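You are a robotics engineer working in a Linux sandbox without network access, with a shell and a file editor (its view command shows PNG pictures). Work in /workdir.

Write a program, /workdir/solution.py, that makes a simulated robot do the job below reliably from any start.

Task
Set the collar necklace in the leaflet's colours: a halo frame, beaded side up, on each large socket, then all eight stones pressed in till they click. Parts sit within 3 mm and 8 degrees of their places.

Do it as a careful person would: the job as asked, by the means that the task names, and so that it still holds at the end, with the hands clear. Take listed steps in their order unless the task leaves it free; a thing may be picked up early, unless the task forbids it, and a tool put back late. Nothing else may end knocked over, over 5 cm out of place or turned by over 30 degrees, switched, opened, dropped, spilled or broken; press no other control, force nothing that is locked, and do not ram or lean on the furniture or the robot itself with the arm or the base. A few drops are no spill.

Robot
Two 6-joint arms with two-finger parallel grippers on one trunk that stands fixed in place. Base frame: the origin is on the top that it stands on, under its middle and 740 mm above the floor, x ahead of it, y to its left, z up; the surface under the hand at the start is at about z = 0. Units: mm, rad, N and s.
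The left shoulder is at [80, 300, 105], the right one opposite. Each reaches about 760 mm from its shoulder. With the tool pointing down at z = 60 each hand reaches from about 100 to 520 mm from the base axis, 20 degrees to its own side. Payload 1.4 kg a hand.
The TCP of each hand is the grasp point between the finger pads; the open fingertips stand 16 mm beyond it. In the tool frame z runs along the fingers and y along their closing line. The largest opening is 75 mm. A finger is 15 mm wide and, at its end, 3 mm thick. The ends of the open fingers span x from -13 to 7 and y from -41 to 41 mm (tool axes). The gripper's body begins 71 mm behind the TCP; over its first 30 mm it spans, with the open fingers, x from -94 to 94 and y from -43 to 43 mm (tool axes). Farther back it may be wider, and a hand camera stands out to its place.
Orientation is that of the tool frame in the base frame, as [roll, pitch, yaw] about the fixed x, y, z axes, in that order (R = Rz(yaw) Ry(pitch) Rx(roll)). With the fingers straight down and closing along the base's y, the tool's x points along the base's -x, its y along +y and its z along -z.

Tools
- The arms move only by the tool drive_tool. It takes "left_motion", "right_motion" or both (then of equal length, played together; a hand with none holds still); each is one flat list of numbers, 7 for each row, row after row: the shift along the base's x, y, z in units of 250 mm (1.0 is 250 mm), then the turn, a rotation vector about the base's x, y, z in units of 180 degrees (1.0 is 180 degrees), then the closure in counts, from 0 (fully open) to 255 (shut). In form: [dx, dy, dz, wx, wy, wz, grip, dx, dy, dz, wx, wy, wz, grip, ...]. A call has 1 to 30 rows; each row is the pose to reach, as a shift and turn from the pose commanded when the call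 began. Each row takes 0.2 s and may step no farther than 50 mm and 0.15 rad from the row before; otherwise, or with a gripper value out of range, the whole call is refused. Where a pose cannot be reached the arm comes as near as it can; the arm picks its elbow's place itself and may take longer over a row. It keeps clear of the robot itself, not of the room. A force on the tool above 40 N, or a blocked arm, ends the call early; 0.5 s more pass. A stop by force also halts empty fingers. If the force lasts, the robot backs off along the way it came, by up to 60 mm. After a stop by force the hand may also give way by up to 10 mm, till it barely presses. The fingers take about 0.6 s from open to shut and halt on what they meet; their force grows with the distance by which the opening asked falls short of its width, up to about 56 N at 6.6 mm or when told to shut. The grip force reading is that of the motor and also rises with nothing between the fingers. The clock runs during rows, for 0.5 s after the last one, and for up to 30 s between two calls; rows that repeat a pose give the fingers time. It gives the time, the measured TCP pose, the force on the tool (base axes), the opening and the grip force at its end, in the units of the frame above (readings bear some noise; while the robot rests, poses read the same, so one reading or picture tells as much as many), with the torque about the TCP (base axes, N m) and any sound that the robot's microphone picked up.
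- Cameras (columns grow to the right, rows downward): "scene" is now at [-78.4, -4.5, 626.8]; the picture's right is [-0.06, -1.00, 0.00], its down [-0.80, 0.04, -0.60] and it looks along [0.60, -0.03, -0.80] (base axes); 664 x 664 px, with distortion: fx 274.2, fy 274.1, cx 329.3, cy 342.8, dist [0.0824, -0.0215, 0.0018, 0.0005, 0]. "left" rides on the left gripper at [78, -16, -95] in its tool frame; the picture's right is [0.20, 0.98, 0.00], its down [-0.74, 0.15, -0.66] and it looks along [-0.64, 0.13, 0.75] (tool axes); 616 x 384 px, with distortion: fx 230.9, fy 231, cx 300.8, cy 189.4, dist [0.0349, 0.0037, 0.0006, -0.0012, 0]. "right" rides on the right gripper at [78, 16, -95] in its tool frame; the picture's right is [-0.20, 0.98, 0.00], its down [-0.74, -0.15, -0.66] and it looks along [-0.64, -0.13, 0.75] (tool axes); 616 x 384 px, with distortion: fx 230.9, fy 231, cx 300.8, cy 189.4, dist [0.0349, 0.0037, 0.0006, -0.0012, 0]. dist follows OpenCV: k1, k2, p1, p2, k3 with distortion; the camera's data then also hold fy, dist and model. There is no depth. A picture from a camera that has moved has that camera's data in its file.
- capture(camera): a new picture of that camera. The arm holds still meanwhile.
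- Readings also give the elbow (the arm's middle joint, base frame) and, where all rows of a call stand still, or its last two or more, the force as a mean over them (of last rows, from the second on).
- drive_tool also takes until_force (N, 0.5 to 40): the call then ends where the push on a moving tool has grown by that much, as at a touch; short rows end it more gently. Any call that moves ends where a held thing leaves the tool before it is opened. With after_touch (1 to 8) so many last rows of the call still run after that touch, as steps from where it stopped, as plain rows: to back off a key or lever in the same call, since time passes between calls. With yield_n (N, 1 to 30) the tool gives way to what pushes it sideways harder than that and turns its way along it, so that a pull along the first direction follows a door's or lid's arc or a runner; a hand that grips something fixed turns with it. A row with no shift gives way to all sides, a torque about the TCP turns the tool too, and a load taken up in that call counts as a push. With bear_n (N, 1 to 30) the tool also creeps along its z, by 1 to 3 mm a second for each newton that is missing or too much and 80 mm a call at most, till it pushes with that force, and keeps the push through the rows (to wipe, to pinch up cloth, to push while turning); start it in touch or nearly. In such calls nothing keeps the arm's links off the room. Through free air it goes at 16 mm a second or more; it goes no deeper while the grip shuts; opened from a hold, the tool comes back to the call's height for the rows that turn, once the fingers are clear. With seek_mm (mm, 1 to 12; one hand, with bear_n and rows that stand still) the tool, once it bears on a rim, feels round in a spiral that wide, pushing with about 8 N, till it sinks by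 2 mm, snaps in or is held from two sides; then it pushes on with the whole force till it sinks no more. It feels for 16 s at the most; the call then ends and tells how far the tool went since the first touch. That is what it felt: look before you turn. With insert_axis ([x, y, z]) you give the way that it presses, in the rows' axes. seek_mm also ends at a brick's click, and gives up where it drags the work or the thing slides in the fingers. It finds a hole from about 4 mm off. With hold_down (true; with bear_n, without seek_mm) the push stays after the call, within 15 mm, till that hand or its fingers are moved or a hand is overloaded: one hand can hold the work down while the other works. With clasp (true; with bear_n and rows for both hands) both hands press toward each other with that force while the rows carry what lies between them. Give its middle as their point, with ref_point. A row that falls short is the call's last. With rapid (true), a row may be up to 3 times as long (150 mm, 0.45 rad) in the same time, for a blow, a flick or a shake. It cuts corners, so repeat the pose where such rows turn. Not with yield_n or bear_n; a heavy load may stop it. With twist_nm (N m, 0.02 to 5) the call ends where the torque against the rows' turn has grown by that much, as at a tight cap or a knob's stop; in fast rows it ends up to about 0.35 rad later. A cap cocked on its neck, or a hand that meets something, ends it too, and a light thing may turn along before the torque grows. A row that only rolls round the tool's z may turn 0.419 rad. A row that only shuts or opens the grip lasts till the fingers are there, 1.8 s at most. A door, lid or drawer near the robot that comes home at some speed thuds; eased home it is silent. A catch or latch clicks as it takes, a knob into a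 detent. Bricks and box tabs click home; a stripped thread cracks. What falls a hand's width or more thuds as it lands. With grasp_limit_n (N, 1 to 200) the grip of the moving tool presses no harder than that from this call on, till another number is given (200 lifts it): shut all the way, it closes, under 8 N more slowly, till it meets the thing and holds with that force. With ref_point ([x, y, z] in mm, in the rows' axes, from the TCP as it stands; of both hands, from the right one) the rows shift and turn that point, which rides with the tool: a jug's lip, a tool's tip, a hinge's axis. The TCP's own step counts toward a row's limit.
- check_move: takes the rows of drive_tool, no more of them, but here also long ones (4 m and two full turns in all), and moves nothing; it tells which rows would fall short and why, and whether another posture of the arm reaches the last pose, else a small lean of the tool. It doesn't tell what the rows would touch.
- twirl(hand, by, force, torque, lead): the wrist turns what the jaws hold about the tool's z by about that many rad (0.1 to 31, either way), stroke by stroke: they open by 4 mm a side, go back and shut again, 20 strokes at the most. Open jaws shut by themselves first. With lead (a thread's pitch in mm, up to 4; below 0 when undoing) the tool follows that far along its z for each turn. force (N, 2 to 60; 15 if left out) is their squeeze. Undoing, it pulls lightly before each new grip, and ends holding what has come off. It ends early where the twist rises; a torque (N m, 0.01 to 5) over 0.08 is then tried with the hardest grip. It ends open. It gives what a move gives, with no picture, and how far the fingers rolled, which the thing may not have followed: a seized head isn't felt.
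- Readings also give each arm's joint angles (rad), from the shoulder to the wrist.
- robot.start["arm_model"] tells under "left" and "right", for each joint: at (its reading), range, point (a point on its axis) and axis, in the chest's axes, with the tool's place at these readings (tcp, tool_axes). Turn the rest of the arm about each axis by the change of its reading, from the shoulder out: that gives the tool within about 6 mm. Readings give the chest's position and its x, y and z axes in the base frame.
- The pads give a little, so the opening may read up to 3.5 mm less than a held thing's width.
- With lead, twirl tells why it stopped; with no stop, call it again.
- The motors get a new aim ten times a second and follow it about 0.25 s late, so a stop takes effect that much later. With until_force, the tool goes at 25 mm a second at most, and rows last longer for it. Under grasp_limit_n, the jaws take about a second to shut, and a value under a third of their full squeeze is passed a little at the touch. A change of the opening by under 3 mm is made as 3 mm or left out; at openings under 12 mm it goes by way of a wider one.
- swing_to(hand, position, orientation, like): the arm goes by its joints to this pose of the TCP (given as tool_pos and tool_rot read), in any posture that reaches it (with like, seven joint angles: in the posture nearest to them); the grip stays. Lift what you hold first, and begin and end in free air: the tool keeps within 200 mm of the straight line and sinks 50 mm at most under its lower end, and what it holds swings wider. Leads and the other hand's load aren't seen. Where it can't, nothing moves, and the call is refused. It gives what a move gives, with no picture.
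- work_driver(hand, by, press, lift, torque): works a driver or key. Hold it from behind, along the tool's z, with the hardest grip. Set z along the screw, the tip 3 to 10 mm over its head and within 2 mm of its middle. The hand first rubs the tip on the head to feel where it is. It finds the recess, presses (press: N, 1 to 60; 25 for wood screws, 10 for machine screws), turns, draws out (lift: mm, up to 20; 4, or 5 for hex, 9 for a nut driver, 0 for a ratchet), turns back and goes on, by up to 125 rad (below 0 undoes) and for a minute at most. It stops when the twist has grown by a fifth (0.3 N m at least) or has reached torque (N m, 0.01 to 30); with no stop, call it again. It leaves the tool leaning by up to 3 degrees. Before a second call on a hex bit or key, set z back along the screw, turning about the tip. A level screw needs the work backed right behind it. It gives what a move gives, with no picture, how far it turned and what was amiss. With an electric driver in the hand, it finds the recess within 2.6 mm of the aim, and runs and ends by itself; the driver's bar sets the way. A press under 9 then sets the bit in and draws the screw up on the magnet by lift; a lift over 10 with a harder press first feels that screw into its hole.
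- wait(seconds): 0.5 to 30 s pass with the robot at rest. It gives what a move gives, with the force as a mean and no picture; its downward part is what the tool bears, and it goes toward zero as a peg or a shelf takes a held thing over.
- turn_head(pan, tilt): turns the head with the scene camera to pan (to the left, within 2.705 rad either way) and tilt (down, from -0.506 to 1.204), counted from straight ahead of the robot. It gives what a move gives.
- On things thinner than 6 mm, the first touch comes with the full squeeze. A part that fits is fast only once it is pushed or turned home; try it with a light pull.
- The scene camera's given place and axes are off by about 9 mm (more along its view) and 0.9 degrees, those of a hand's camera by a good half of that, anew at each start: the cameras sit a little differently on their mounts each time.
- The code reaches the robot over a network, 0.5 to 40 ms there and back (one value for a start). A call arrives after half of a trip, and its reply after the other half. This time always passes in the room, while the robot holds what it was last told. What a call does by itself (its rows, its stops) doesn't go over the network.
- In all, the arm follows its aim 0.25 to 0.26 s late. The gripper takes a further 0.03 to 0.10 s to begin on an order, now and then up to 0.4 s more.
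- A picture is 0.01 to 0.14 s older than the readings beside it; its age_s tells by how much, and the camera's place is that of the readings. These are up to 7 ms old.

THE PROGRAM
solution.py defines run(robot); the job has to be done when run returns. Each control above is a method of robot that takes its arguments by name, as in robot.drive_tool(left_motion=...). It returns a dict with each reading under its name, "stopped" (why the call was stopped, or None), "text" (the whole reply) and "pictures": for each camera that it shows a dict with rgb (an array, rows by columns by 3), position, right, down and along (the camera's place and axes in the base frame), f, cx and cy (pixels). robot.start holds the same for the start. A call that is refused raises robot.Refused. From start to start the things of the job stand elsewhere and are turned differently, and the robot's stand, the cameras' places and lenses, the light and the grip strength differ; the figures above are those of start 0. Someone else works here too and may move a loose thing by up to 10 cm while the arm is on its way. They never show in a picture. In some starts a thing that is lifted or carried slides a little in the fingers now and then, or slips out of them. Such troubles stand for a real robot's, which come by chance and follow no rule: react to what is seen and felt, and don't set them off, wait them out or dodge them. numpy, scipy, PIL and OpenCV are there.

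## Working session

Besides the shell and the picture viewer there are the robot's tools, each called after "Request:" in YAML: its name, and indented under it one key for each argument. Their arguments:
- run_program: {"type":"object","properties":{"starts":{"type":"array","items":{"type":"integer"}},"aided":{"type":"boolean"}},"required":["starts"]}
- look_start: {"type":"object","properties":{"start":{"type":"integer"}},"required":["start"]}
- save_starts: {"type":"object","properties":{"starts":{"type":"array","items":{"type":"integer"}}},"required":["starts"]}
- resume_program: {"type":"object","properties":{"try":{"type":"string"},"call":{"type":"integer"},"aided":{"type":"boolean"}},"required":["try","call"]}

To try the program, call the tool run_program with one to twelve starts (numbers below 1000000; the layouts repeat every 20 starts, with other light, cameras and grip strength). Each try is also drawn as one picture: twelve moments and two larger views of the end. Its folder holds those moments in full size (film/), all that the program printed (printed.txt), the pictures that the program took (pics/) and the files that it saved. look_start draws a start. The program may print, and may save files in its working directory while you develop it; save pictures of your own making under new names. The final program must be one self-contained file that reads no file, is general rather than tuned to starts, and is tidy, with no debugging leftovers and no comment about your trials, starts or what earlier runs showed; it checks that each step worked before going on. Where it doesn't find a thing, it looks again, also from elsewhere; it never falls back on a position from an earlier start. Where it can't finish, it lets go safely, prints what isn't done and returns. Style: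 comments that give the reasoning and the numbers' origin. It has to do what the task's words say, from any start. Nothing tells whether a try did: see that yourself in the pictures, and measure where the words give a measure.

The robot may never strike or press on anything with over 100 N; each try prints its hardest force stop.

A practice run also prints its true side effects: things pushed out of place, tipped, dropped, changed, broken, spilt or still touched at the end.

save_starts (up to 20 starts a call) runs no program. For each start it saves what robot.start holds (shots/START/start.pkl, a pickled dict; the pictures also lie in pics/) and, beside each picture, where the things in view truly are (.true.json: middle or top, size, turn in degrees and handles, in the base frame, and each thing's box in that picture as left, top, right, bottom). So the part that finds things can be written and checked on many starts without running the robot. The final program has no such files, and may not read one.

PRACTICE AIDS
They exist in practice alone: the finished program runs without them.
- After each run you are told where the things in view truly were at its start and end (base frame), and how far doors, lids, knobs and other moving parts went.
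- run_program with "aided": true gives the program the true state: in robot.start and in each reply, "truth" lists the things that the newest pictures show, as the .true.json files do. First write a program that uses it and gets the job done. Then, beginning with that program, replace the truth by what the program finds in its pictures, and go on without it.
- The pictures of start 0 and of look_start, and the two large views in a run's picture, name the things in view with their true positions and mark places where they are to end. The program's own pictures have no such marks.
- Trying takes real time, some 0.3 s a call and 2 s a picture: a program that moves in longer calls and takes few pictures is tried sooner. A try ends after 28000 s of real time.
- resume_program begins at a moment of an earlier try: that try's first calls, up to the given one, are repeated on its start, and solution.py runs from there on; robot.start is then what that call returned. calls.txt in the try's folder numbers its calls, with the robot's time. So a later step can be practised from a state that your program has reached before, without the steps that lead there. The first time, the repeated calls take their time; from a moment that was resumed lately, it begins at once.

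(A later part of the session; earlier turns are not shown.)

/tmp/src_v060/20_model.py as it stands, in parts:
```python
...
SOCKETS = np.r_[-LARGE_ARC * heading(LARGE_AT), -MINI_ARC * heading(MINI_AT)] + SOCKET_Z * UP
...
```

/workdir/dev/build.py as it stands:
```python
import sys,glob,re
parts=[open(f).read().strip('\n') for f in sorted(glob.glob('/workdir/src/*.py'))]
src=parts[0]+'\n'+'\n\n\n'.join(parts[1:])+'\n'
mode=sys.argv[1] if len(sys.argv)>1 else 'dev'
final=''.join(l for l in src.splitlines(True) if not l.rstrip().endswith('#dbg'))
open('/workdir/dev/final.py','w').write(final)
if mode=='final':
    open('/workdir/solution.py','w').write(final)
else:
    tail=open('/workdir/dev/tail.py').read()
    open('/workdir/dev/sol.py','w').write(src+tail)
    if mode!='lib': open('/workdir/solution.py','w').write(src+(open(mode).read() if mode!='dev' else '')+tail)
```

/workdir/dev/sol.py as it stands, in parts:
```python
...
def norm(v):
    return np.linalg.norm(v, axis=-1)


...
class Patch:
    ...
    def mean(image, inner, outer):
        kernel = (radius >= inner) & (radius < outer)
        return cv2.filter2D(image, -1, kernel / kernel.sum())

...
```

Request:
run_program:
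  starts: [512,513,514,515,516,517,518,519,520,521,522,523]

```text
start 512: the program ran to its end; ended at 1289 s after 1119 calls; force stops 0; side effects: none; picture: runs/060_start512/film.png
truly, at the start (base frame, mm): gold halo frame middle [337.0, 83.0, 17.0], turned -90.0 degrees; black halo frame middle [337.0, 139.0, 17.0], turned -90.0 degrees; gold halo frame middle [337.0, -243.0, 17.0], turned -90.0 degrees; black halo frame middle [337.0, -187.0, 17.0], turned -90.0 degrees; gold halo frame middle [281.0, 139.0, 17.0], turned -90.0 degrees; teal snap stone middle [330.0, 2.0, 15.0], turned -177.0 degrees; pink snap stone middle [399.0, -6.0, 15.0], turned -179.0 degrees; purple snap stone middle [387.0, -259.0, 15.0], turned -148.0 degrees; pink snap stone middle [205.0, -235.0, 15.0], turned -5.0 degrees; teal snap stone middle [91.0, 89.0, 7.0], turned -160.0 degrees; white mini snap middle [186.0, 109.0, 13.0], turned 167.0 degrees; red mini snap middle [157.0, -243.0, 6.0], turned -4.0 degrees; white mini snap middle [357.0, -102.0, 14.0], turned -39.0 degrees; necklace project board middle [317.0, -52.0, 9.0], turned -90.0 degrees; collar necklace middle [313.0, -52.0, 11.0], turned -90.0 degrees; necklace leaflet middle [587.0, -52.0, 133.0], turned -90.0 degrees
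truly, at the end (base frame, mm): gold halo frame middle [262.0, -55.0, 12.0], turned -89.0 degrees; black halo frame middle [271.0, -17.0, 12.0], turned -39.0 degrees; gold halo frame middle [297.0, -122.0, 12.0], turned -158.0 degrees; black halo frame middle [272.0, -93.0, 12.0], turned -89.0 degrees; gold halo frame middle [296.0, 12.0, 12.0], turned -86.0 degrees; teal snap stone middle [297.0, -122.0, 17.0], turned -134.0 degrees; pink snap stone middle [272.0, -17.0, 17.0], turned -109.0 degrees; purple snap stone middle [263.0, -55.0, 17.0], turned -173.0 degrees; pink snap stone middle [272.0, -92.0, 17.0], turned -69.0 degrees; teal snap stone middle [297.0, 12.0, 17.0], turned -160.0 degrees; white mini snap middle [234.0, -17.0, 16.0], turned 153.0 degrees; red mini snap middle [228.0, -55.0, 16.0], turned 32.0 degrees; white mini snap middle [234.0, -93.0, 16.0], turned -44.0 degrees; collar necklace middle [312.0, -55.0, 11.0], turned -90.0 degrees; necklace project board middle [317.0, -52.0, 9.0], turned -90.0 degrees; necklace leaflet middle [587.0, -52.0, 133.0], turned -90.0 degrees
Setback: the pink large stone has moved at the touch.
All five frames are laid and all eight stones have clicked.

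start 513: the program ran to its end; ended at 1596 s after 1246 calls; force stops 0; side effects: none; picture: runs/060_start513/film.png
truly, at the start (base frame, mm): gold halo frame middle [337.0, 133.0, 17.0], turned -90.0 degrees; black halo frame middle [337.0, 189.0, 17.0], turned -90.0 degrees; gold halo frame middle [337.0, -193.0, 17.0], turned -90.0 degrees; black halo frame middle [337.0, -137.0, 17.0], turned -90.0 degrees; gold halo frame middle [281.0, 189.0, 17.0], turned -90.0 degrees; teal snap stone middle [403.0, -112.0, 15.0], turned -101.0 degrees; pink snap stone middle [278.0, -78.0, 15.0], turned -35.0 degrees; purple snap stone middle [442.0, 104.0, 15.0], turned 101.0 degrees; pink snap stone middle [119.0, 116.0, 7.0], turned 65.0 degrees; teal snap stone middle [137.0, 182.0, 7.0], turned -43.0 degrees; white mini snap middle [224.0, -26.0, 14.0], turned -23.0 degrees; red mini snap middle [197.0, 130.0, 14.0], turned 156.0 degrees; white mini snap middle [366.0, -9.0, 14.0], turned 156.0 degrees; necklace project board middle [317.0, -2.0, 9.0], turned -90.0 degrees; collar necklace middle [313.0, -2.0, 11.0], turned -90.0 degrees; necklace leaflet middle [587.0, -2.0, 133.0], turned -90.0 degrees
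truly, at the end (base frame, mm): gold halo frame middle [264.0, -5.0, 12.0], turned -90.0 degrees; black halo frame middle [274.0, 33.0, 12.0], turned -90.0 degrees; gold halo frame middle [300.0, -71.0, 12.0], turned -87.0 degrees; black halo frame middle [274.0, -42.0, 12.0], turned -91.0 degrees; gold halo frame middle [299.0, 63.0, 12.0], turned -89.0 degrees; teal snap stone middle [299.0, -71.0, 17.0], turned -136.0 degrees; pink snap stone middle [274.0, -42.0, 17.0], turned -46.0 degrees; purple snap stone middle [265.0, -4.0, 17.0], turned 147.0 degrees; pink snap stone middle [274.0, 34.0, 17.0], turned 80.0 degrees; teal snap stone middle [299.0, 63.0, 17.0], turned -67.0 degrees; white mini snap middle [236.0, 34.0, 16.0], turned 21.0 degrees; red mini snap middle [230.0, -4.0, 16.0], turned 177.0 degrees; white mini snap middle [236.0, -43.0, 16.0], turned -177.0 degrees; collar necklace middle [313.0, -4.0, 11.0], turned -90.0 degrees; necklace project board middle [317.0, -2.0, 9.0], turned -90.0 degrees
All five frames are laid and all eight stones have clicked.

start 514: the program ran to its end; ended at 1131 s after 927 calls; force stops 0; side effects: none; picture: runs/060_start514/film.png
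truly, at the start (base frame, mm): gold halo frame middle [337.0, -67.0, 17.0], turned -90.0 degrees; black halo frame middle [337.0, -11.0, 17.0], turned -90.0 degrees; gold halo frame middle [337.0, -393.0, 17.0], turned -90.0 degrees; black halo frame middle [337.0, -337.0, 17.0], turned -90.0 degrees; gold halo frame middle [281.0, -11.0, 17.0], turned -90.0 degrees; teal snap stone middle [278.0, -267.0, 15.0], turned 16.0 degrees; pink snap stone middle [336.0, -270.0, 15.0], turned 100.0 degrees; purple snap stone middle [438.0, -237.0, 15.0], turned -85.0 degrees; pink snap stone middle [187.0, -20.0, 15.0], turned 120.0 degrees; teal snap stone middle [189.0, -225.0, 15.0], turned 125.0 degrees; white mini snap middle [256.0, -142.0, 14.0], turned 60.0 degrees; red mini snap middle [250.0, -102.0, 14.0], turned -163.0 degrees; white mini snap middle [388.0, 1.0, 14.0], turned 39.0 degrees; necklace project board middle [317.0, -202.0, 9.0], turned -90.0 degrees; collar necklace middle [313.0, -202.0, 11.0], turned -90.0 degrees; necklace leaflet middle [587.0, -202.0, 133.0], turned -90.0 degrees
truly, at the end (base frame, mm): gold halo frame middle [265.0, -202.0, 12.0], turned -9.0 degrees; black halo frame middle [273.0, -164.0, 12.0], turned -3.0 degrees; gold halo frame middle [299.0, -268.0, 12.0], turned -128.0 degrees; black halo frame middle [274.0, -239.0, 12.0], turned -58.0 degrees; gold halo frame middle [299.0, -135.0, 12.0], turned -50.0 degrees; teal snap stone middle [299.0, -134.0, 17.0], turned -4.0 degrees; pink snap stone middle [274.0, -239.0, 17.0], turned 111.0 degrees; purple snap stone middle [265.0, -202.0, 17.0], turned -175.0 degrees; pink snap stone middle [274.0, -164.0, 17.0], turned -179.0 degrees; teal snap stone middle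 [299.0, -269.0, 17.0], turned 141.0 degrees; white mini snap middle [236.0, -240.0, 16.0], turned 18.0 degrees; red mini snap middle [230.0, -202.0, 16.0], turned -138.0 degrees; white mini snap middle [236.0, -163.0, 16.0], turned 133.0 degrees; collar necklace middle [313.0, -201.0, 11.0], turned -90.0 degrees; necklace project board middle [317.0, -202.0, 9.0], turned -90.0 degrees; necklace leaflet middle [587.0, -202.0, 133.0], turned -90.0 degrees
All five frames are laid and all eight stones have clicked.

start 515: the program ran to its end; ended at 1145 s after 907 calls; force stops 0; side effects: none; picture: runs/060_start515/film.png
truly, at the start (base frame, mm): gold halo frame middle [387.0, 83.0, 17.0], turned -90.0 degrees; black halo frame middle [387.0, 139.0, 17.0], turned -90.0 degrees; gold halo frame middle [387.0, -243.0, 17.0], turned -90.0 degrees; black halo frame middle [387.0, -187.0, 17.0], turned -90.0 degrees; gold halo frame middle [331.0, 139.0, 17.0], turned -90.0 degrees; teal snap stone middle [345.0, 1.0, 17.0], turned 5.0 degrees; pink snap stone middle [393.0, -17.0, 15.0], turned 7.0 degrees; purple snap stone middle [387.0, -136.0, 15.0], turned 169.0 degrees; pink snap stone middle [192.0, -3.0, 7.0], turned -157.0 degrees; teal snap stone middle [321.0, 235.0, 7.0], turned 27.0 degrees; white mini snap middle [297.0, -122.0, 14.0], turned -67.0 degrees; red mini snap middle [151.0, -143.0, 6.0], turned 65.0 degrees; white mini snap middle [430.0, -113.0, 14.0], turned -116.0 degrees; necklace project board middle [367.0, -52.0, 9.0], turned -90.0 degrees; collar necklace middle [363.0, -52.0, 11.0], turned -90.0 degrees; necklace leaflet middle [637.0, -52.0, 133.0], turned -90.0 degrees
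truly, at the end (base frame, mm): gold halo frame middle [315.0, -51.0, 12.0], turned -90.0 degrees; black halo frame middle [324.0, -13.0, 12.0], turned -92.0 degrees; gold halo frame middle [350.0, -118.0, 12.0], turned -159.0 degrees; black halo frame middle [325.0, -89.0, 12.0], turned -88.0 degrees; gold halo frame middle [350.0, 16.0, 12.0], turned -93.0 degrees; teal snap stone middle [350.0, -118.0, 17.0], turned -12.0 degrees; pink snap stone middle [324.0, -13.0, 17.0], turned -3.0 degrees; purple snap stone middle [315.0, -51.0, 17.0], turned -175.0 degrees; pink snap stone middle [325.0, -88.0, 17.0], turned 58.0 degrees; teal snap stone middle [349.0, 16.0, 17.0], turned 17.0 degrees; white mini snap middle [287.0, -89.0, 16.0], turned -57.0 degrees; red mini snap middle [280.0, -51.0, 16.0], turned 70.0 degrees; white mini snap middle [287.0, -13.0, 16.0], turned -131.0 degrees; collar necklace middle [364.0, -51.0, 11.0], turned -90.0 degrees; necklace project board middle [367.0, -52.0, 9.0], turned -90.0 degrees
All five frames are laid and all eight stones have clicked.

start 516: the program ran to its end; ended at 1427 s after 1071 calls; force stops 0; side effects: none; picture: runs/060_start516/film.png
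truly, at the start (base frame, mm): gold halo frame middle [387.0, -17.0, 17.0], turned -90.0 degrees; black halo frame middle [387.0, 39.0, 17.0], turned -90.0 degrees; gold halo frame middle [387.0, -343.0, 17.0], turned -90.0 degrees; black halo frame middle [387.0, -287.0, 17.0], turned -90.0 degrees; gold halo frame middle [331.0, 39.0, 17.0], turned -90.0 degrees; teal snap stone middle [476.0, -286.0, 15.0], turned -8.0 degrees; pink snap stone middle [444.0, -22.0, 15.0], turned -151.0 degrees; purple snap stone middle [427.0, -236.0, 15.0], turned -18.0 degrees; pink snap stone middle [274.0, -37.0, 15.0], turned 178.0 degrees; teal snap stone middle [211.0, -244.0, 7.0], turned -71.0 degrees; white mini snap middle [260.0, -117.0, 14.0], turned -112.0 degrees; red mini snap middle [305.0, -31.0, 14.0], turned -115.0 degrees; white mini snap middle [495.0, -117.0, 14.0], turned -63.0 degrees; necklace project board middle [367.0, -152.0, 9.0], turned -90.0 degrees; collar necklace middle [363.0, -152.0, 11.0], turned -90.0 degrees; necklace leaflet middle [637.0, -152.0, 133.0], turned -90.0 degrees
truly, at the end (base frame, mm): gold halo frame middle [315.0, -150.0, 12.0], turned -5.0 degrees; black halo frame middle [324.0, -113.0, 12.0], turned 3.0 degrees; gold halo frame middle [349.0, -218.0, 12.0], turned -150.0 degrees; black halo frame middle [323.0, -189.0, 12.0], turned -82.0 degrees; gold halo frame middle [349.0, -83.0, 12.0], turned -31.0 degrees; teal snap stone middle [349.0, -218.0, 17.0], turned -107.0 degrees; pink snap stone middle [324.0, -113.0, 17.0], turned -47.0 degrees; purple snap stone middle [315.0, -151.0, 17.0], turned -43.0 degrees; pink snap stone middle [324.0, -188.0, 17.0], turned -96.0 degrees; teal snap stone middle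 [349.0, -84.0, 17.0], turned -71.0 degrees; white mini snap middle [286.0, -189.0, 16.0], turned 11.0 degrees; red mini snap middle [280.0, -150.0, 16.0], turned 110.0 degrees; white mini snap middle [286.0, -112.0, 16.0], turned 168.0 degrees; collar necklace middle [364.0, -151.0, 11.0], turned -90.0 degrees; necklace project board middle [367.0, -152.0, 9.0], turned -90.0 degrees; necklace leaflet middle [637.0, -152.0, 133.0], turned -90.0 degrees
Setback: the right hand stays 5.8 mm off its aim.
All five frames are laid and all eight stones have clicked.

start 517: the program ran to its end; ended at 1584 s after 1721 calls; force stops 0; side effects: none; picture: runs/060_start517/film.png
truly, at the start (base frame, mm): gold halo frame middle [287.0, 33.0, 17.0], turned -90.0 degrees; black halo frame middle [287.0, 89.0, 17.0], turned -90.0 degrees; gold halo frame middle [287.0, -293.0, 17.0], turned -90.0 degrees; black halo frame middle [287.0, -237.0, 17.0], turned -90.0 degrees; gold halo frame middle [231.0, 89.0, 17.0], turned -90.0 degrees; teal snap stone middle [337.0, -302.0, 15.0], turned 149.0 degrees; pink snap stone middle [269.0, -22.0, 15.0], turned 65.0 degrees; purple snap stone middle [410.0, -64.0, 19.0], turned 59.0 degrees; pink snap stone middle [131.0, -101.0, 15.0], turned -96.0 degrees; teal snap stone middle [197.0, -130.0, 17.0], turned 40.0 degrees; white mini snap middle [217.0, -83.0, 15.0], turned 120.0 degrees; red mini snap middle [114.0, -207.0, 5.0], turned 65.0 degrees; white mini snap middle [291.0, -149.0, 14.0], turned 31.0 degrees; necklace leaflet middle [537.0, -102.0, 133.0], turned -90.0 degrees; necklace project board middle [267.0, -102.0, 9.0], turned -90.0 degrees; collar necklace middle [263.0, -102.0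, 11.0], turned -90.0 degrees
truly, at the end (base frame, mm): gold halo frame middle [214.0, -101.0, 12.0], turned -95.0 degrees; black halo frame middle [223.0, -63.0, 12.0], turned -100.0 degrees; gold halo frame middle [248.0, -168.0, 12.0], turned -126.0 degrees; black halo frame middle [223.0, -138.0, 12.0], turned -66.0 degrees; gold halo frame middle [249.0, -34.0, 12.0], turned -94.0 degrees; teal snap stone middle [248.0, -168.0, 17.0], turned 93.0 degrees; pink snap stone middle [224.0, -63.0, 17.0], turned 69.0 degrees; purple snap stone middle [214.0, -100.0, 17.0], turned -41.0 degrees; pink snap stone middle [223.0, -138.0, 17.0], turned -117.0 degrees; teal snap stone middle [249.0, -33.0, 17.0], turned -16.0 degrees; white mini snap middle [186.0, -62.0, 16.0], turned 25.0 degrees; red mini snap middle [179.0, -100.0, 16.0], turned 127.0 degrees; white mini snap middle [185.0, -138.0, 16.0], turned 51.0 degrees; collar necklace middle [263.0, -101.0, 11.0], turned -90.0 degrees; necklace project board middle [267.0, -102.0, 9.0], turned -90.0 degrees; necklace leaflet middle [537.0, -102.0, 133.0], turned -90.0 degrees
Setback: the teal large stone has moved at the touch.
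Setback: no hand can get at the red mini stone.
All five frames are laid and all eight stones have clicked.

start 518: the program ran to its end; ended at 1432 s after 1115 calls; force stops 0; side effects: none; picture: runs/060_start518/film.png
truly, at the start (base frame, mm): gold halo frame middle [387.0, 83.0, 17.0], turned -90.0 degrees; black halo frame middle [387.0, 139.0, 17.0], turned -90.0 degrees; gold halo frame middle [387.0, -243.0, 17.0], turned -90.0 degrees; black halo frame middle [387.0, -187.0, 17.0], turned -90.0 degrees; gold halo frame middle [331.0, 139.0, 17.0], turned -90.0 degrees; teal snap stone middle [428.0, -98.0, 16.0], turned -177.0 degrees; pink snap stone middle [473.0, -125.0, 15.0], turned -71.0 degrees; purple snap stone middle [392.0, -1.0, 15.0], turned 125.0 degrees; pink snap stone middle [216.0, 157.0, 9.0], turned 88.0 degrees; teal snap stone middle [307.0, -18.0, 17.0], turned 168.0 degrees; white mini snap middle [318.0, 230.0, 6.0], turned -168.0 degrees; red mini snap middle [162.0, -237.0, 6.0], turned 30.0 degrees; white mini snap middle [451.0, -4.0, 14.0], turned -29.0 degrees; necklace project board middle [367.0, -52.0, 9.0], turned -90.0 degrees; collar necklace middle [363.0, -52.0, 11.0], turned -90.0 degrees; necklace leaflet middle [637.0, -52.0, 133.0], turned -90.0 degrees
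truly, at the end (base frame, mm): gold halo frame middle [315.0, -49.0, 12.0], turned -91.0 degrees; black halo frame middle [324.0, -12.0, 12.0], turned -90.0 degrees; gold halo frame middle [349.0, -116.0, 12.0], turned -155.0 degrees; black halo frame middle [324.0, -87.0, 12.0], turned -89.0 degrees; gold halo frame middle [349.0, 18.0, 12.0], turned -90.0 degrees; teal snap stone middle [349.0, 18.0, 17.0], turned 54.0 degrees; pink snap stone middle [324.0, -12.0, 17.0], turned -141.0 degrees; purple snap stone middle [315.0, -50.0, 17.0], turned 165.0 degrees; pink snap stone middle [324.0, -87.0, 17.0], turned 142.0 degrees; teal snap stone middle [349.0, -117.0, 17.0], turned -175.0 degrees; white mini snap middle [286.0, -11.0, 16.0], turned -148.0 degrees; red mini snap middle [280.0, -50.0, 16.0], turned 40.0 degrees; white mini snap middle [286.0, -88.0, 16.0], turned -55.0 degrees; collar necklace middle [363.0, -49.0, 11.0], turned -90.0 degrees; necklace project board middle [367.0, -52.0, 9.0], turned -90.0 degrees
Setback: the left hand meets something 2.5 mm over its aim.
Setback: the pink large stone isn't where it was.
Setback: the white mini stone has moved at the touch.
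Setback: the white mini stone has moved at the touch.
All five frames are laid and all eight stones have clicked.

start 519: the program ran to its end; ended at 1613 s after 1182 calls; force stops 0; side effects: none; picture: runs/060_start519/film.png
truly, at the start (base frame, mm): gold halo frame middle [387.0, 83.0, 17.0], turned -90.0 degrees; black halo frame middle [387.0, 139.0, 17.0], turned -90.0 degrees; gold halo frame middle [387.0, -243.0, 17.0], turned -90.0 degrees; black halo frame middle [387.0, -187.0, 17.0], turned -90.0 degrees; gold halo frame middle [331.0, 139.0, 17.0], turned -90.0 degrees; teal snap stone middle [476.0, -256.0, 15.0], turned -116.0 degrees; pink snap stone middle [501.0, -108.0, 17.0], turned 45.0 degrees; purple snap stone middle [368.0, -90.0, 15.0], turned 83.0 degrees; pink snap stone middle [310.0, -86.0, 17.0], turned 39.0 degrees; teal snap stone middle [238.0, 235.0, 7.0], turned 149.0 degrees; white mini snap middle [68.0, 100.0, 6.0], turned 152.0 degrees; red mini snap middle [208.0, -201.0, 6.0], turned 95.0 degrees; white mini snap middle [450.0, -15.0, 16.0], turned -173.0 degrees; necklace project board middle [367.0, -52.0, 9.0], turned -90.0 degrees; collar necklace middle [363.0, -52.0, 11.0], turned -90.0 degrees; necklace leaflet middle [637.0, -52.0, 133.0], turned -90.0 degrees
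truly, at the end (base frame, mm): gold halo frame middle [314.0, -51.0, 12.0], turned -93.0 degrees; black halo frame middle [322.0, -14.0, 12.0], turned -103.0 degrees; gold halo frame middle [347.0, -119.0, 12.0], turned -71.0 degrees; black halo frame middle [322.0, -90.0, 12.0], turned -87.0 degrees; gold halo frame middle [348.0, 15.0, 12.0], turned -95.0 degrees; teal snap stone middle [347.0, -119.0, 17.0], turned -167.0 degrees; pink snap stone middle [322.0, -14.0, 17.0], turned -6.0 degrees; purple snap stone middle [313.0, -52.0, 17.0], turned 93.0 degrees; pink snap stone middle [322.0, -89.0, 17.0], turned 123.0 degrees; teal snap stone middle [348.0, 15.0, 17.0], turned 114.0 degrees; white mini snap middle [285.0, -13.0, 16.0], turned 141.0 degrees; red mini snap middle [278.0, -52.0, 16.0], turned 127.0 degrees; white mini snap middle [284.0, -90.0, 16.0], turned -122.0 degrees; collar necklace middle [362.0, -52.0, 11.0], turned -90.0 degrees; necklace project board middle [367.0, -52.0, 9.0], turned -90.0 degrees
Setback: the teal large stone has moved at the touch.
Setback: the red mini stone has moved at the touch.
Setback: the red mini stone has moved at the touch.
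Setback: the white mini stone isn't where it was.
All five frames are laid and all eight stones have clicked.

start 520: the program ran to its end; ended at 1017 s after 790 calls; force stops 0; side effects: none; picture: runs/060_start520/film.png
truly, at the start (base frame, mm): gold halo frame middle [337.0, 33.0, 17.0], turned -90.0 degrees; black halo frame middle [337.0, 89.0, 17.0], turned -90.0 degrees; gold halo frame middle [337.0, -293.0, 17.0], turned -90.0 degrees; black halo frame middle [337.0, -237.0, 17.0], turned -90.0 degrees; gold halo frame middle [281.0, 89.0, 17.0], turned -90.0 degrees; teal snap stone middle [409.0, -133.0, 16.0], turned -156.0 degrees; pink snap stone middle [391.0, -40.0, 15.0], turned 39.0 degrees; purple snap stone middle [384.0, -179.0, 15.0], turned 153.0 degrees; pink snap stone middle [190.0, -72.0, 15.0], turned 140.0 degrees; teal snap stone middle [229.0, -8.0, 15.0], turned 28.0 degrees; white mini snap middle [260.0, 146.0, 18.0], turned 140.0 degrees; red mini snap middle [203.0, -115.0, 14.0], turned 99.0 degrees; necklace project board middle [317.0, -102.0, 9.0], turned -90.0 degrees; collar necklace middle [313.0, -102.0, 11.0], turned -90.0 degrees; necklace leaflet middle [587.0, -102.0, 133.0], turned -90.0 degrees
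truly, at the end (base frame, mm): gold halo frame middle [264.0, -100.0, 12.0], turned 3.0 degrees; black halo frame middle [273.0, -63.0, 12.0], turned -21.0 degrees; gold halo frame middle [297.0, -168.0, 12.0], turned -145.0 degrees; black halo frame middle [272.0, -138.0, 12.0], turned -90.0 degrees; gold halo frame middle [298.0, -34.0, 12.0], turned -90.0 degrees; teal snap stone middle [298.0, -168.0, 17.0], turned 32.0 degrees; pink snap stone middle [273.0, -63.0, 17.0], turned 105.0 degrees; purple snap stone middle [264.0, -101.0, 17.0], turned 145.0 degrees; pink snap stone middle [273.0, -138.0, 17.0], turned 140.0 degrees; teal snap stone middle [298.0, -34.0, 17.0], turned 38.0 degrees; white mini snap middle [235.0, -62.0, 16.0], turned 135.0 degrees; red mini snap middle [229.0, -101.0, 16.0], turned 88.0 degrees; white mini snap middle [235.0, -139.0, 16.0], turned -157.0 degrees; collar necklace middle [312.0, -101.0, 11.0], turned -90.0 degrees; necklace project board middle [317.0, -102.0, 9.0], turned -90.0 degrees; necklace leaflet middle [587.0, -102.0, 133.0], turned -90.0 degrees
All five frames are laid and all eight stones have clicked.

start 521: the program ran to its end; ended at 1068 s after 820 calls; force stops 0; side effects: none; picture: runs/060_start521/film.png
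truly, at the start (base frame, mm): gold halo frame middle [387.0, 83.0, 17.0], turned -90.0 degrees; black halo frame middle [387.0, 139.0, 17.0], turned -90.0 degrees; gold halo frame middle [387.0, -243.0, 17.0], turned -90.0 degrees; black halo frame middle [387.0, -187.0, 17.0], turned -90.0 degrees; gold halo frame middle [331.0, 139.0, 17.0], turned -90.0 degrees; teal snap stone middle [341.0, -258.0, 15.0], turned -102.0 degrees; pink snap stone middle [490.0, 120.0, 15.0], turned -14.0 degrees; purple snap stone middle [389.0, -128.0, 15.0], turned 19.0 degrees; pink snap stone middle [311.0, -39.0, 16.0], turned -102.0 degrees; teal snap stone middle [265.0, -58.0, 15.0], turned 146.0 degrees; white mini snap middle [246.0, -94.0, 14.0], turned -162.0 degrees; red mini snap middle [261.0, -176.0, 14.0], turned 161.0 degrees; white mini snap middle [478.0, -145.0, 14.0], turned -103.0 degrees; necklace project board middle [367.0, -52.0, 9.0], turned -90.0 degrees; collar necklace middle [363.0, -52.0, 11.0], turned -90.0 degrees; necklace leaflet middle [637.0, -52.0, 133.0], turned -90.0 degrees
truly, at the end (base frame, mm): gold halo frame middle [315.0, -50.0, 12.0], turned 3.0 degrees; black halo frame middle [324.0, -12.0, 12.0], turned -30.0 degrees; gold halo frame middle [349.0, -117.0, 12.0], turned -140.0 degrees; black halo frame middle [324.0, -88.0, 12.0], turned -89.0 degrees; gold halo frame middle [350.0, 17.0, 12.0], turned -91.0 degrees; teal snap stone middle [349.0, -117.0, 17.0], turned -161.0 degrees; pink snap stone middle [324.0, -13.0, 17.0], turned 17.0 degrees; purple snap stone middle [315.0, -50.0, 17.0], turned 34.0 degrees; pink snap stone middle [324.0, -88.0, 17.0], turned -121.0 degrees; teal snap stone middle [349.0,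 17.0, 17.0], turned 81.0 degrees; white mini snap middle [286.0, -12.0, 16.0], turned 168.0 degrees; red mini snap middle [280.0, -50.0, 16.0], turned -134.0 degrees; white mini snap middle [286.0, -89.0, 16.0], turned -98.0 degrees; collar necklace middle [364.0, -50.0, 11.0], turned -90.0 degrees; necklace project board middle [367.0, -52.0, 9.0], turned -90.0 degrees
Setback: the white mini stone has moved at the touch.
All five frames are laid and all eight stones have clicked.

start 522: the program ran to its end; ended at 1084 s after 1088 calls; force stops 0; side effects: none; picture: runs/060_start522/film.png
truly, at the start (base frame, mm): gold halo frame middle [287.0, 133.0, 17.0], turned -90.0 degrees; black halo frame middle [287.0, 189.0, 17.0], turned -90.0 degrees; gold halo frame middle [287.0, -193.0, 17.0], turned -90.0 degrees; black halo frame middle [287.0, -137.0, 17.0], turned -90.0 degrees; gold halo frame middle [231.0, 189.0, 17.0], turned -90.0 degrees; teal snap stone middle [391.0, -93.0, 15.0], turned -39.0 degrees; pink snap stone middle [328.0, -92.0, 15.0], turned -178.0 degrees; purple snap stone middle [289.0, -72.0, 15.0], turned 30.0 degrees; pink snap stone middle [182.0, 11.0, 16.0], turned -69.0 degrees; teal snap stone middle [195.0, -169.0, 15.0], turned -51.0 degrees; white mini snap middle [126.0, -114.0, 18.0], turned 113.0 degrees; red mini snap middle [218.0, -30.0, 16.0], turned 88.0 degrees; white mini snap middle [407.0, -13.0, 18.0], turned -42.0 degrees; necklace leaflet middle [537.0, -2.0, 133.0], turned -90.0 degrees; necklace project board middle [267.0, -2.0, 9.0], turned -90.0 degrees; collar necklace middle [263.0, -2.0, 11.0], turned -90.0 degrees
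truly, at the end (base frame, mm): gold halo frame middle [215.0, -1.0, 12.0], turned -93.0 degrees; black halo frame middle [225.0, 37.0, 12.0], turned -120.0 degrees; gold halo frame middle [249.0, -69.0, 12.0], turned -46.0 degrees; black halo frame middle [224.0, -39.0, 12.0], turned -87.0 degrees; gold halo frame middle [250.0, 66.0, 12.0], turned -109.0 degrees; teal snap stone middle [250.0, 66.0, 17.0], turned -140.0 degrees; pink snap stone middle [224.0, -39.0, 17.0], turned -178.0 degrees; purple snap stone middle [215.0, -1.0, 17.0], turned 47.0 degrees; pink snap stone middle [225.0, 37.0, 17.0], turned -178.0 degrees; teal snap stone middle [249.0, -68.0, 17.0], turned -46.0 degrees; white mini snap middle [186.0, -39.0, 16.0], turned 108.0 degrees; red mini snap middle [180.0, -1.0, 16.0], turned 97.0 degrees; white mini snap middle [187.0, 38.0, 16.0], turned -127.0 degrees; collar necklace middle [264.0, -1.0, 11.0], turned -90.0 degrees; necklace project board middle [267.0, -2.0, 9.0], turned -90.0 degrees
All five frames are laid and all eight stones have clicked.

start 523: the program ran to its end; ended at 1180 s after 1062 calls; force stops 0; side effects: none; picture: runs/060_start523/film.png
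truly, at the start (base frame, mm): gold halo frame middle [287.0, 33.0, 17.0], turned -90.0 degrees; black halo frame middle [287.0, 89.0, 17.0], turned -90.0 degrees; gold halo frame middle [287.0, -293.0, 17.0], turned -90.0 degrees; black halo frame middle [287.0, -237.0, 17.0], turned -90.0 degrees; gold halo frame middle [231.0, 89.0, 17.0], turned -90.0 degrees; teal snap stone middle [400.0, -59.0, 15.0], turned -174.0 degrees; pink snap stone middle [401.0, -200.0, 15.0], turned 58.0 degrees; purple snap stone middle [265.0, -57.0, 15.0], turned 34.0 degrees; pink snap stone middle [155.0, -215.0, 15.0], turned -61.0 degrees; teal snap stone middle [222.0, 129.0, 15.0], turned -106.0 degrees; white mini snap middle [156.0, -136.0, 14.0], turned 113.0 degrees; red mini snap middle [205.0, -317.0, 14.0], turned 45.0 degrees; white mini snap middle [350.0, -59.0, 14.0], turned 22.0 degrees; necklace leaflet middle [537.0, -102.0, 133.0], turned -90.0 degrees; necklace project board middle [267.0, -102.0, 9.0], turned -90.0 degrees; collar necklace middle [263.0, -102.0, 11.0], turned -90.0 degrees
truly, at the end (base frame, mm): gold halo frame middle [213.0, -101.0, 12.0], turned -93.0 degrees; black halo frame middle [222.0, -64.0, 12.0], turned -97.0 degrees; gold halo frame middle [247.0, -168.0, 12.0], turned -126.0 degrees; black halo frame middle [222.0, -138.0, 12.0], turned -61.0 degrees; gold halo frame middle [247.0, -33.0, 12.0], turned -89.0 degrees; teal snap stone middle [247.0, -168.0, 17.0], turned 116.0 degrees; pink snap stone middle [222.0, -63.0, 17.0], turned -39.0 degrees; purple snap stone middle [213.0, -101.0, 17.0], turned 25.0 degrees; pink snap stone middle [222.0, -139.0, 17.0], turned -37.0 degrees; teal snap stone middle [247.0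, -34.0, 17.0], turned -111.0 degrees; white mini snap middle [184.0, -139.0, 16.0], turned 113.0 degrees; red mini snap middle [178.0, -101.0, 16.0], turned 25.0 degrees; white mini snap middle [184.0, -63.0, 16.0], turned 6.0 degrees; collar necklace middle [262.0, -101.0, 11.0], turned -90.0 degrees; necklace project board middle [267.0, -102.0, 9.0], turned -90.0 degrees; necklace leaflet middle [537.0, -102.0, 133.0], turned -90.0 degrees
Setback: the teal large stone sits askew between the fingers.
All five frames are laid and all eight stones have clicked.
```

```bash
cd /workdir && ls runs/060_start519 runs/060_start519/film; sed -n 15,26p src/20_model.py; python3 - <<'EOF'
import sys;sys.path.insert(0,'/workdir/dev')
from sol import *
# collar middle, then frames in socket order (x,y), then stones in socket order, copied from the run's reply
R={512:((312,-55),[(296,12),(271,-17),(262,-55),(272,-93),(297,-122)],[(297,12),(272,-17),(263,-55),(272,-92),(297,-122),(234,-17),(228,-55),(234,-93)]),
513:((313,-4),[(299,63),(274,33),(264,-5),(274,-42),(300,-71)],[(299,63),(274,34),(265,-4),(274,-42),(299,-71),(236,34),(230,-4),(236,-43)]),
514:((313,-201),[(299,-135),(273,-164),(265,-202),(274,-239),(299,-268)],[(299,-134),(274,-164),(265,-202),(274,-239),(299,-269),(236,-163),(230,-202),(236,-240)]),
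515:((364,-51),[(350,16),(324,-13),(315,-51),(325,-89),(350,-118)],[(349,16),(324,-13),(315,-51),(325,-88),(350,-118),(287,-13),(280,-51),(287,-89)]),
516:((364,-151),[(349,-83),(324,-113),(315,-150),(323,-189),(349,-218)],[(349,-84),(324,-113),(315,-151),(324,-188),(349,-218),(286,-112),(280,-150),(286,-189)]),
517:((263,-101),[(249,-34),(223,-63),(214,-101),(223,-138),(248,-168)],[(249,-33),(224,-63),(214,-100),(223,-138),(248,-168),(186,-62),(179,-100),(185,-138)]),
518:((363,-49),[(349,18),(324,-12),(315,-49),(324,-87),(349,-116)],[(349,18),(324,-12),(315,-50),(324,-87),(349,-117),(286,-11),(280,-50),(286,-88)]),
519:((362,-52),[(348,15),(322,-14),(314,-51),(322,-90),(347,-119)],[(348,15),(322,-14),(313,-52),(322,-89),(347,-119),(285,-13),(278,-52),(284,-90)]),
520:((312,-101),[(298,-34),(273,-63),(264,-100),(272,-138),(297,-168)],[(298,-34),(273,-63),(264,-101),(273,-138),(298,-168),(235,-62),(229,-101),(235,-139)]),
521:((364,-50),[(350,17),(324,-12),(315,-50),(324,-88),(349,-117)],[(349,17),(324,-13),(315,-50),(324,-88),(349,-117),(286,-12),(280,-50),(286,-89)]),
522:((264,-1),[(250,66),(225,37),(215,-1),(224,-39),(249,-69)],[(250,66),(225,37),(215,-1),(224,-39),(249,-68),(187,38),(180,-1),(186,-39)]),
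523:((262,-101),[(247,-33),(222,-64),(213,-101),(222,-138),(247,-168)],[(247,-34),(222,-63),(213,-101),(222,-139),(247,-168),(184,-63),(178,-101),(184,-139)])}
off=np.mean([np.array(s)-c-SOCKETS[:,:2] for c,f,s in R.values()],(0,1));print('collar middle -> model origin',off)
for k,(c,f,s) in R.items():
    S=SOCKETS[:,:2]+c+off;print(k,'frames',norm(f-S[:5]).max().round(1),'stones',norm(s-S).max().round(1))
EOF
```

```text
runs/060_start519:
calls.txt
film
film.png
pics
printed.txt
solution.py

runs/060_start519/film:
00_0s.png
01_28s.png
02_81s.png
03_163s.png
04_271s.png
05_373s.png
06_574s.png
07_786s.png
08_977s.png
09_1145s.png
10_1420s.png
11_1613s.png

# The collar's frame has its origin in the middle of the neck ring; its sockets lie on two arcs
# towards -x, listed from +y to -y (from left to right for the robot).
COLLAR_ON_BOARD = (30.0, 0.0)
PLATE_Z, SOCKET_Z = 10.3, 14.0
CLICK_DEPTH = 4.1                              # of a stud's tip under its socket's top, once home
NECK_R, BAND_R = 59.16, 66.74
LARGE_AT, LARGE_ARC, LARGE_LOBE = np.array([-54, -27, 0, 27, 54]) * DEG, 83.0, 16.66
MINI_AT, MINI_ARC, MINI_LOBE, STEM = np.array([-19, 0, 19]) * DEG, 118.0, 10.69, 7.28
SOCKETS = np.r_[-LARGE_ARC * heading(LARGE_AT), -MINI_ARC * heading(MINI_AT)] + SOCKET_Z * UP

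RED, BLUE, WARM = np.array([1.0, 0, 0]), np.array([0, 0, 1.0]), np.array([0.7, 0.3, 0])
collar middle -> model origin [34.29  0.03]
512 frames 1.5 stones 0.8
513 frames 1.5 stones 0.8
514 frames 1.3 stones 1.3
515 frames 0.8 stones 0.9
516 frames 1.4 stones 1.0
517 frames 0.7 stones 1.6
518 frames 1.0 stones 1.3
519 frames 1.2 stones 0.8
520 frames 1.2 stones 0.9
521 frames 0.5 stones 0.9
522 frames 1.0 stones 0.8
523 frames 1.0 stones 0.8
```

View /workdir/runs/060_start519/film.png

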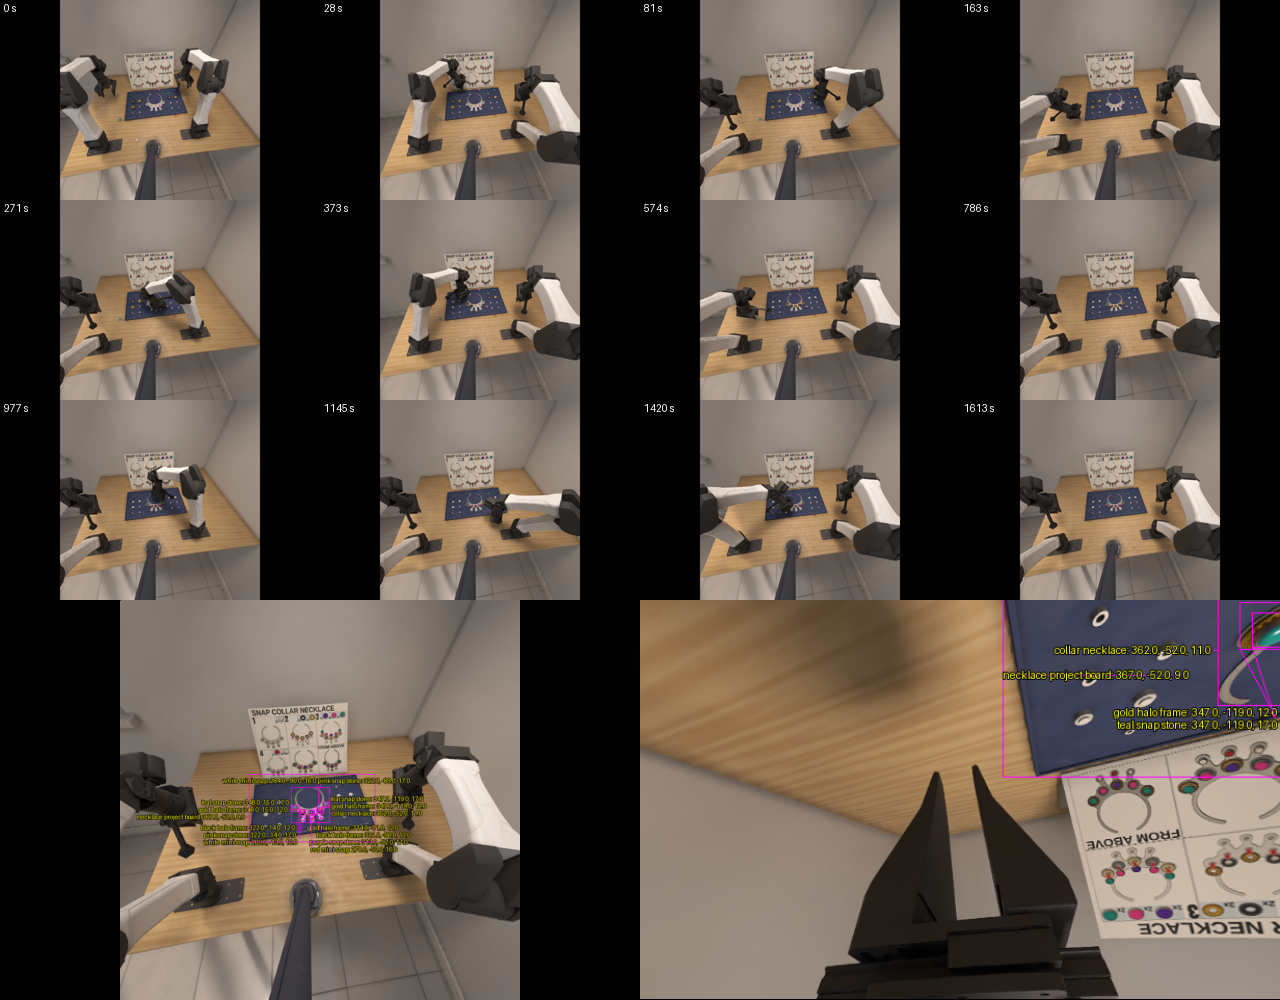

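```bash
cd /workdir && cmp solution.py runs/060_start519/solution.py && python3 dev/build.py dev
```

```text
(no output)
```

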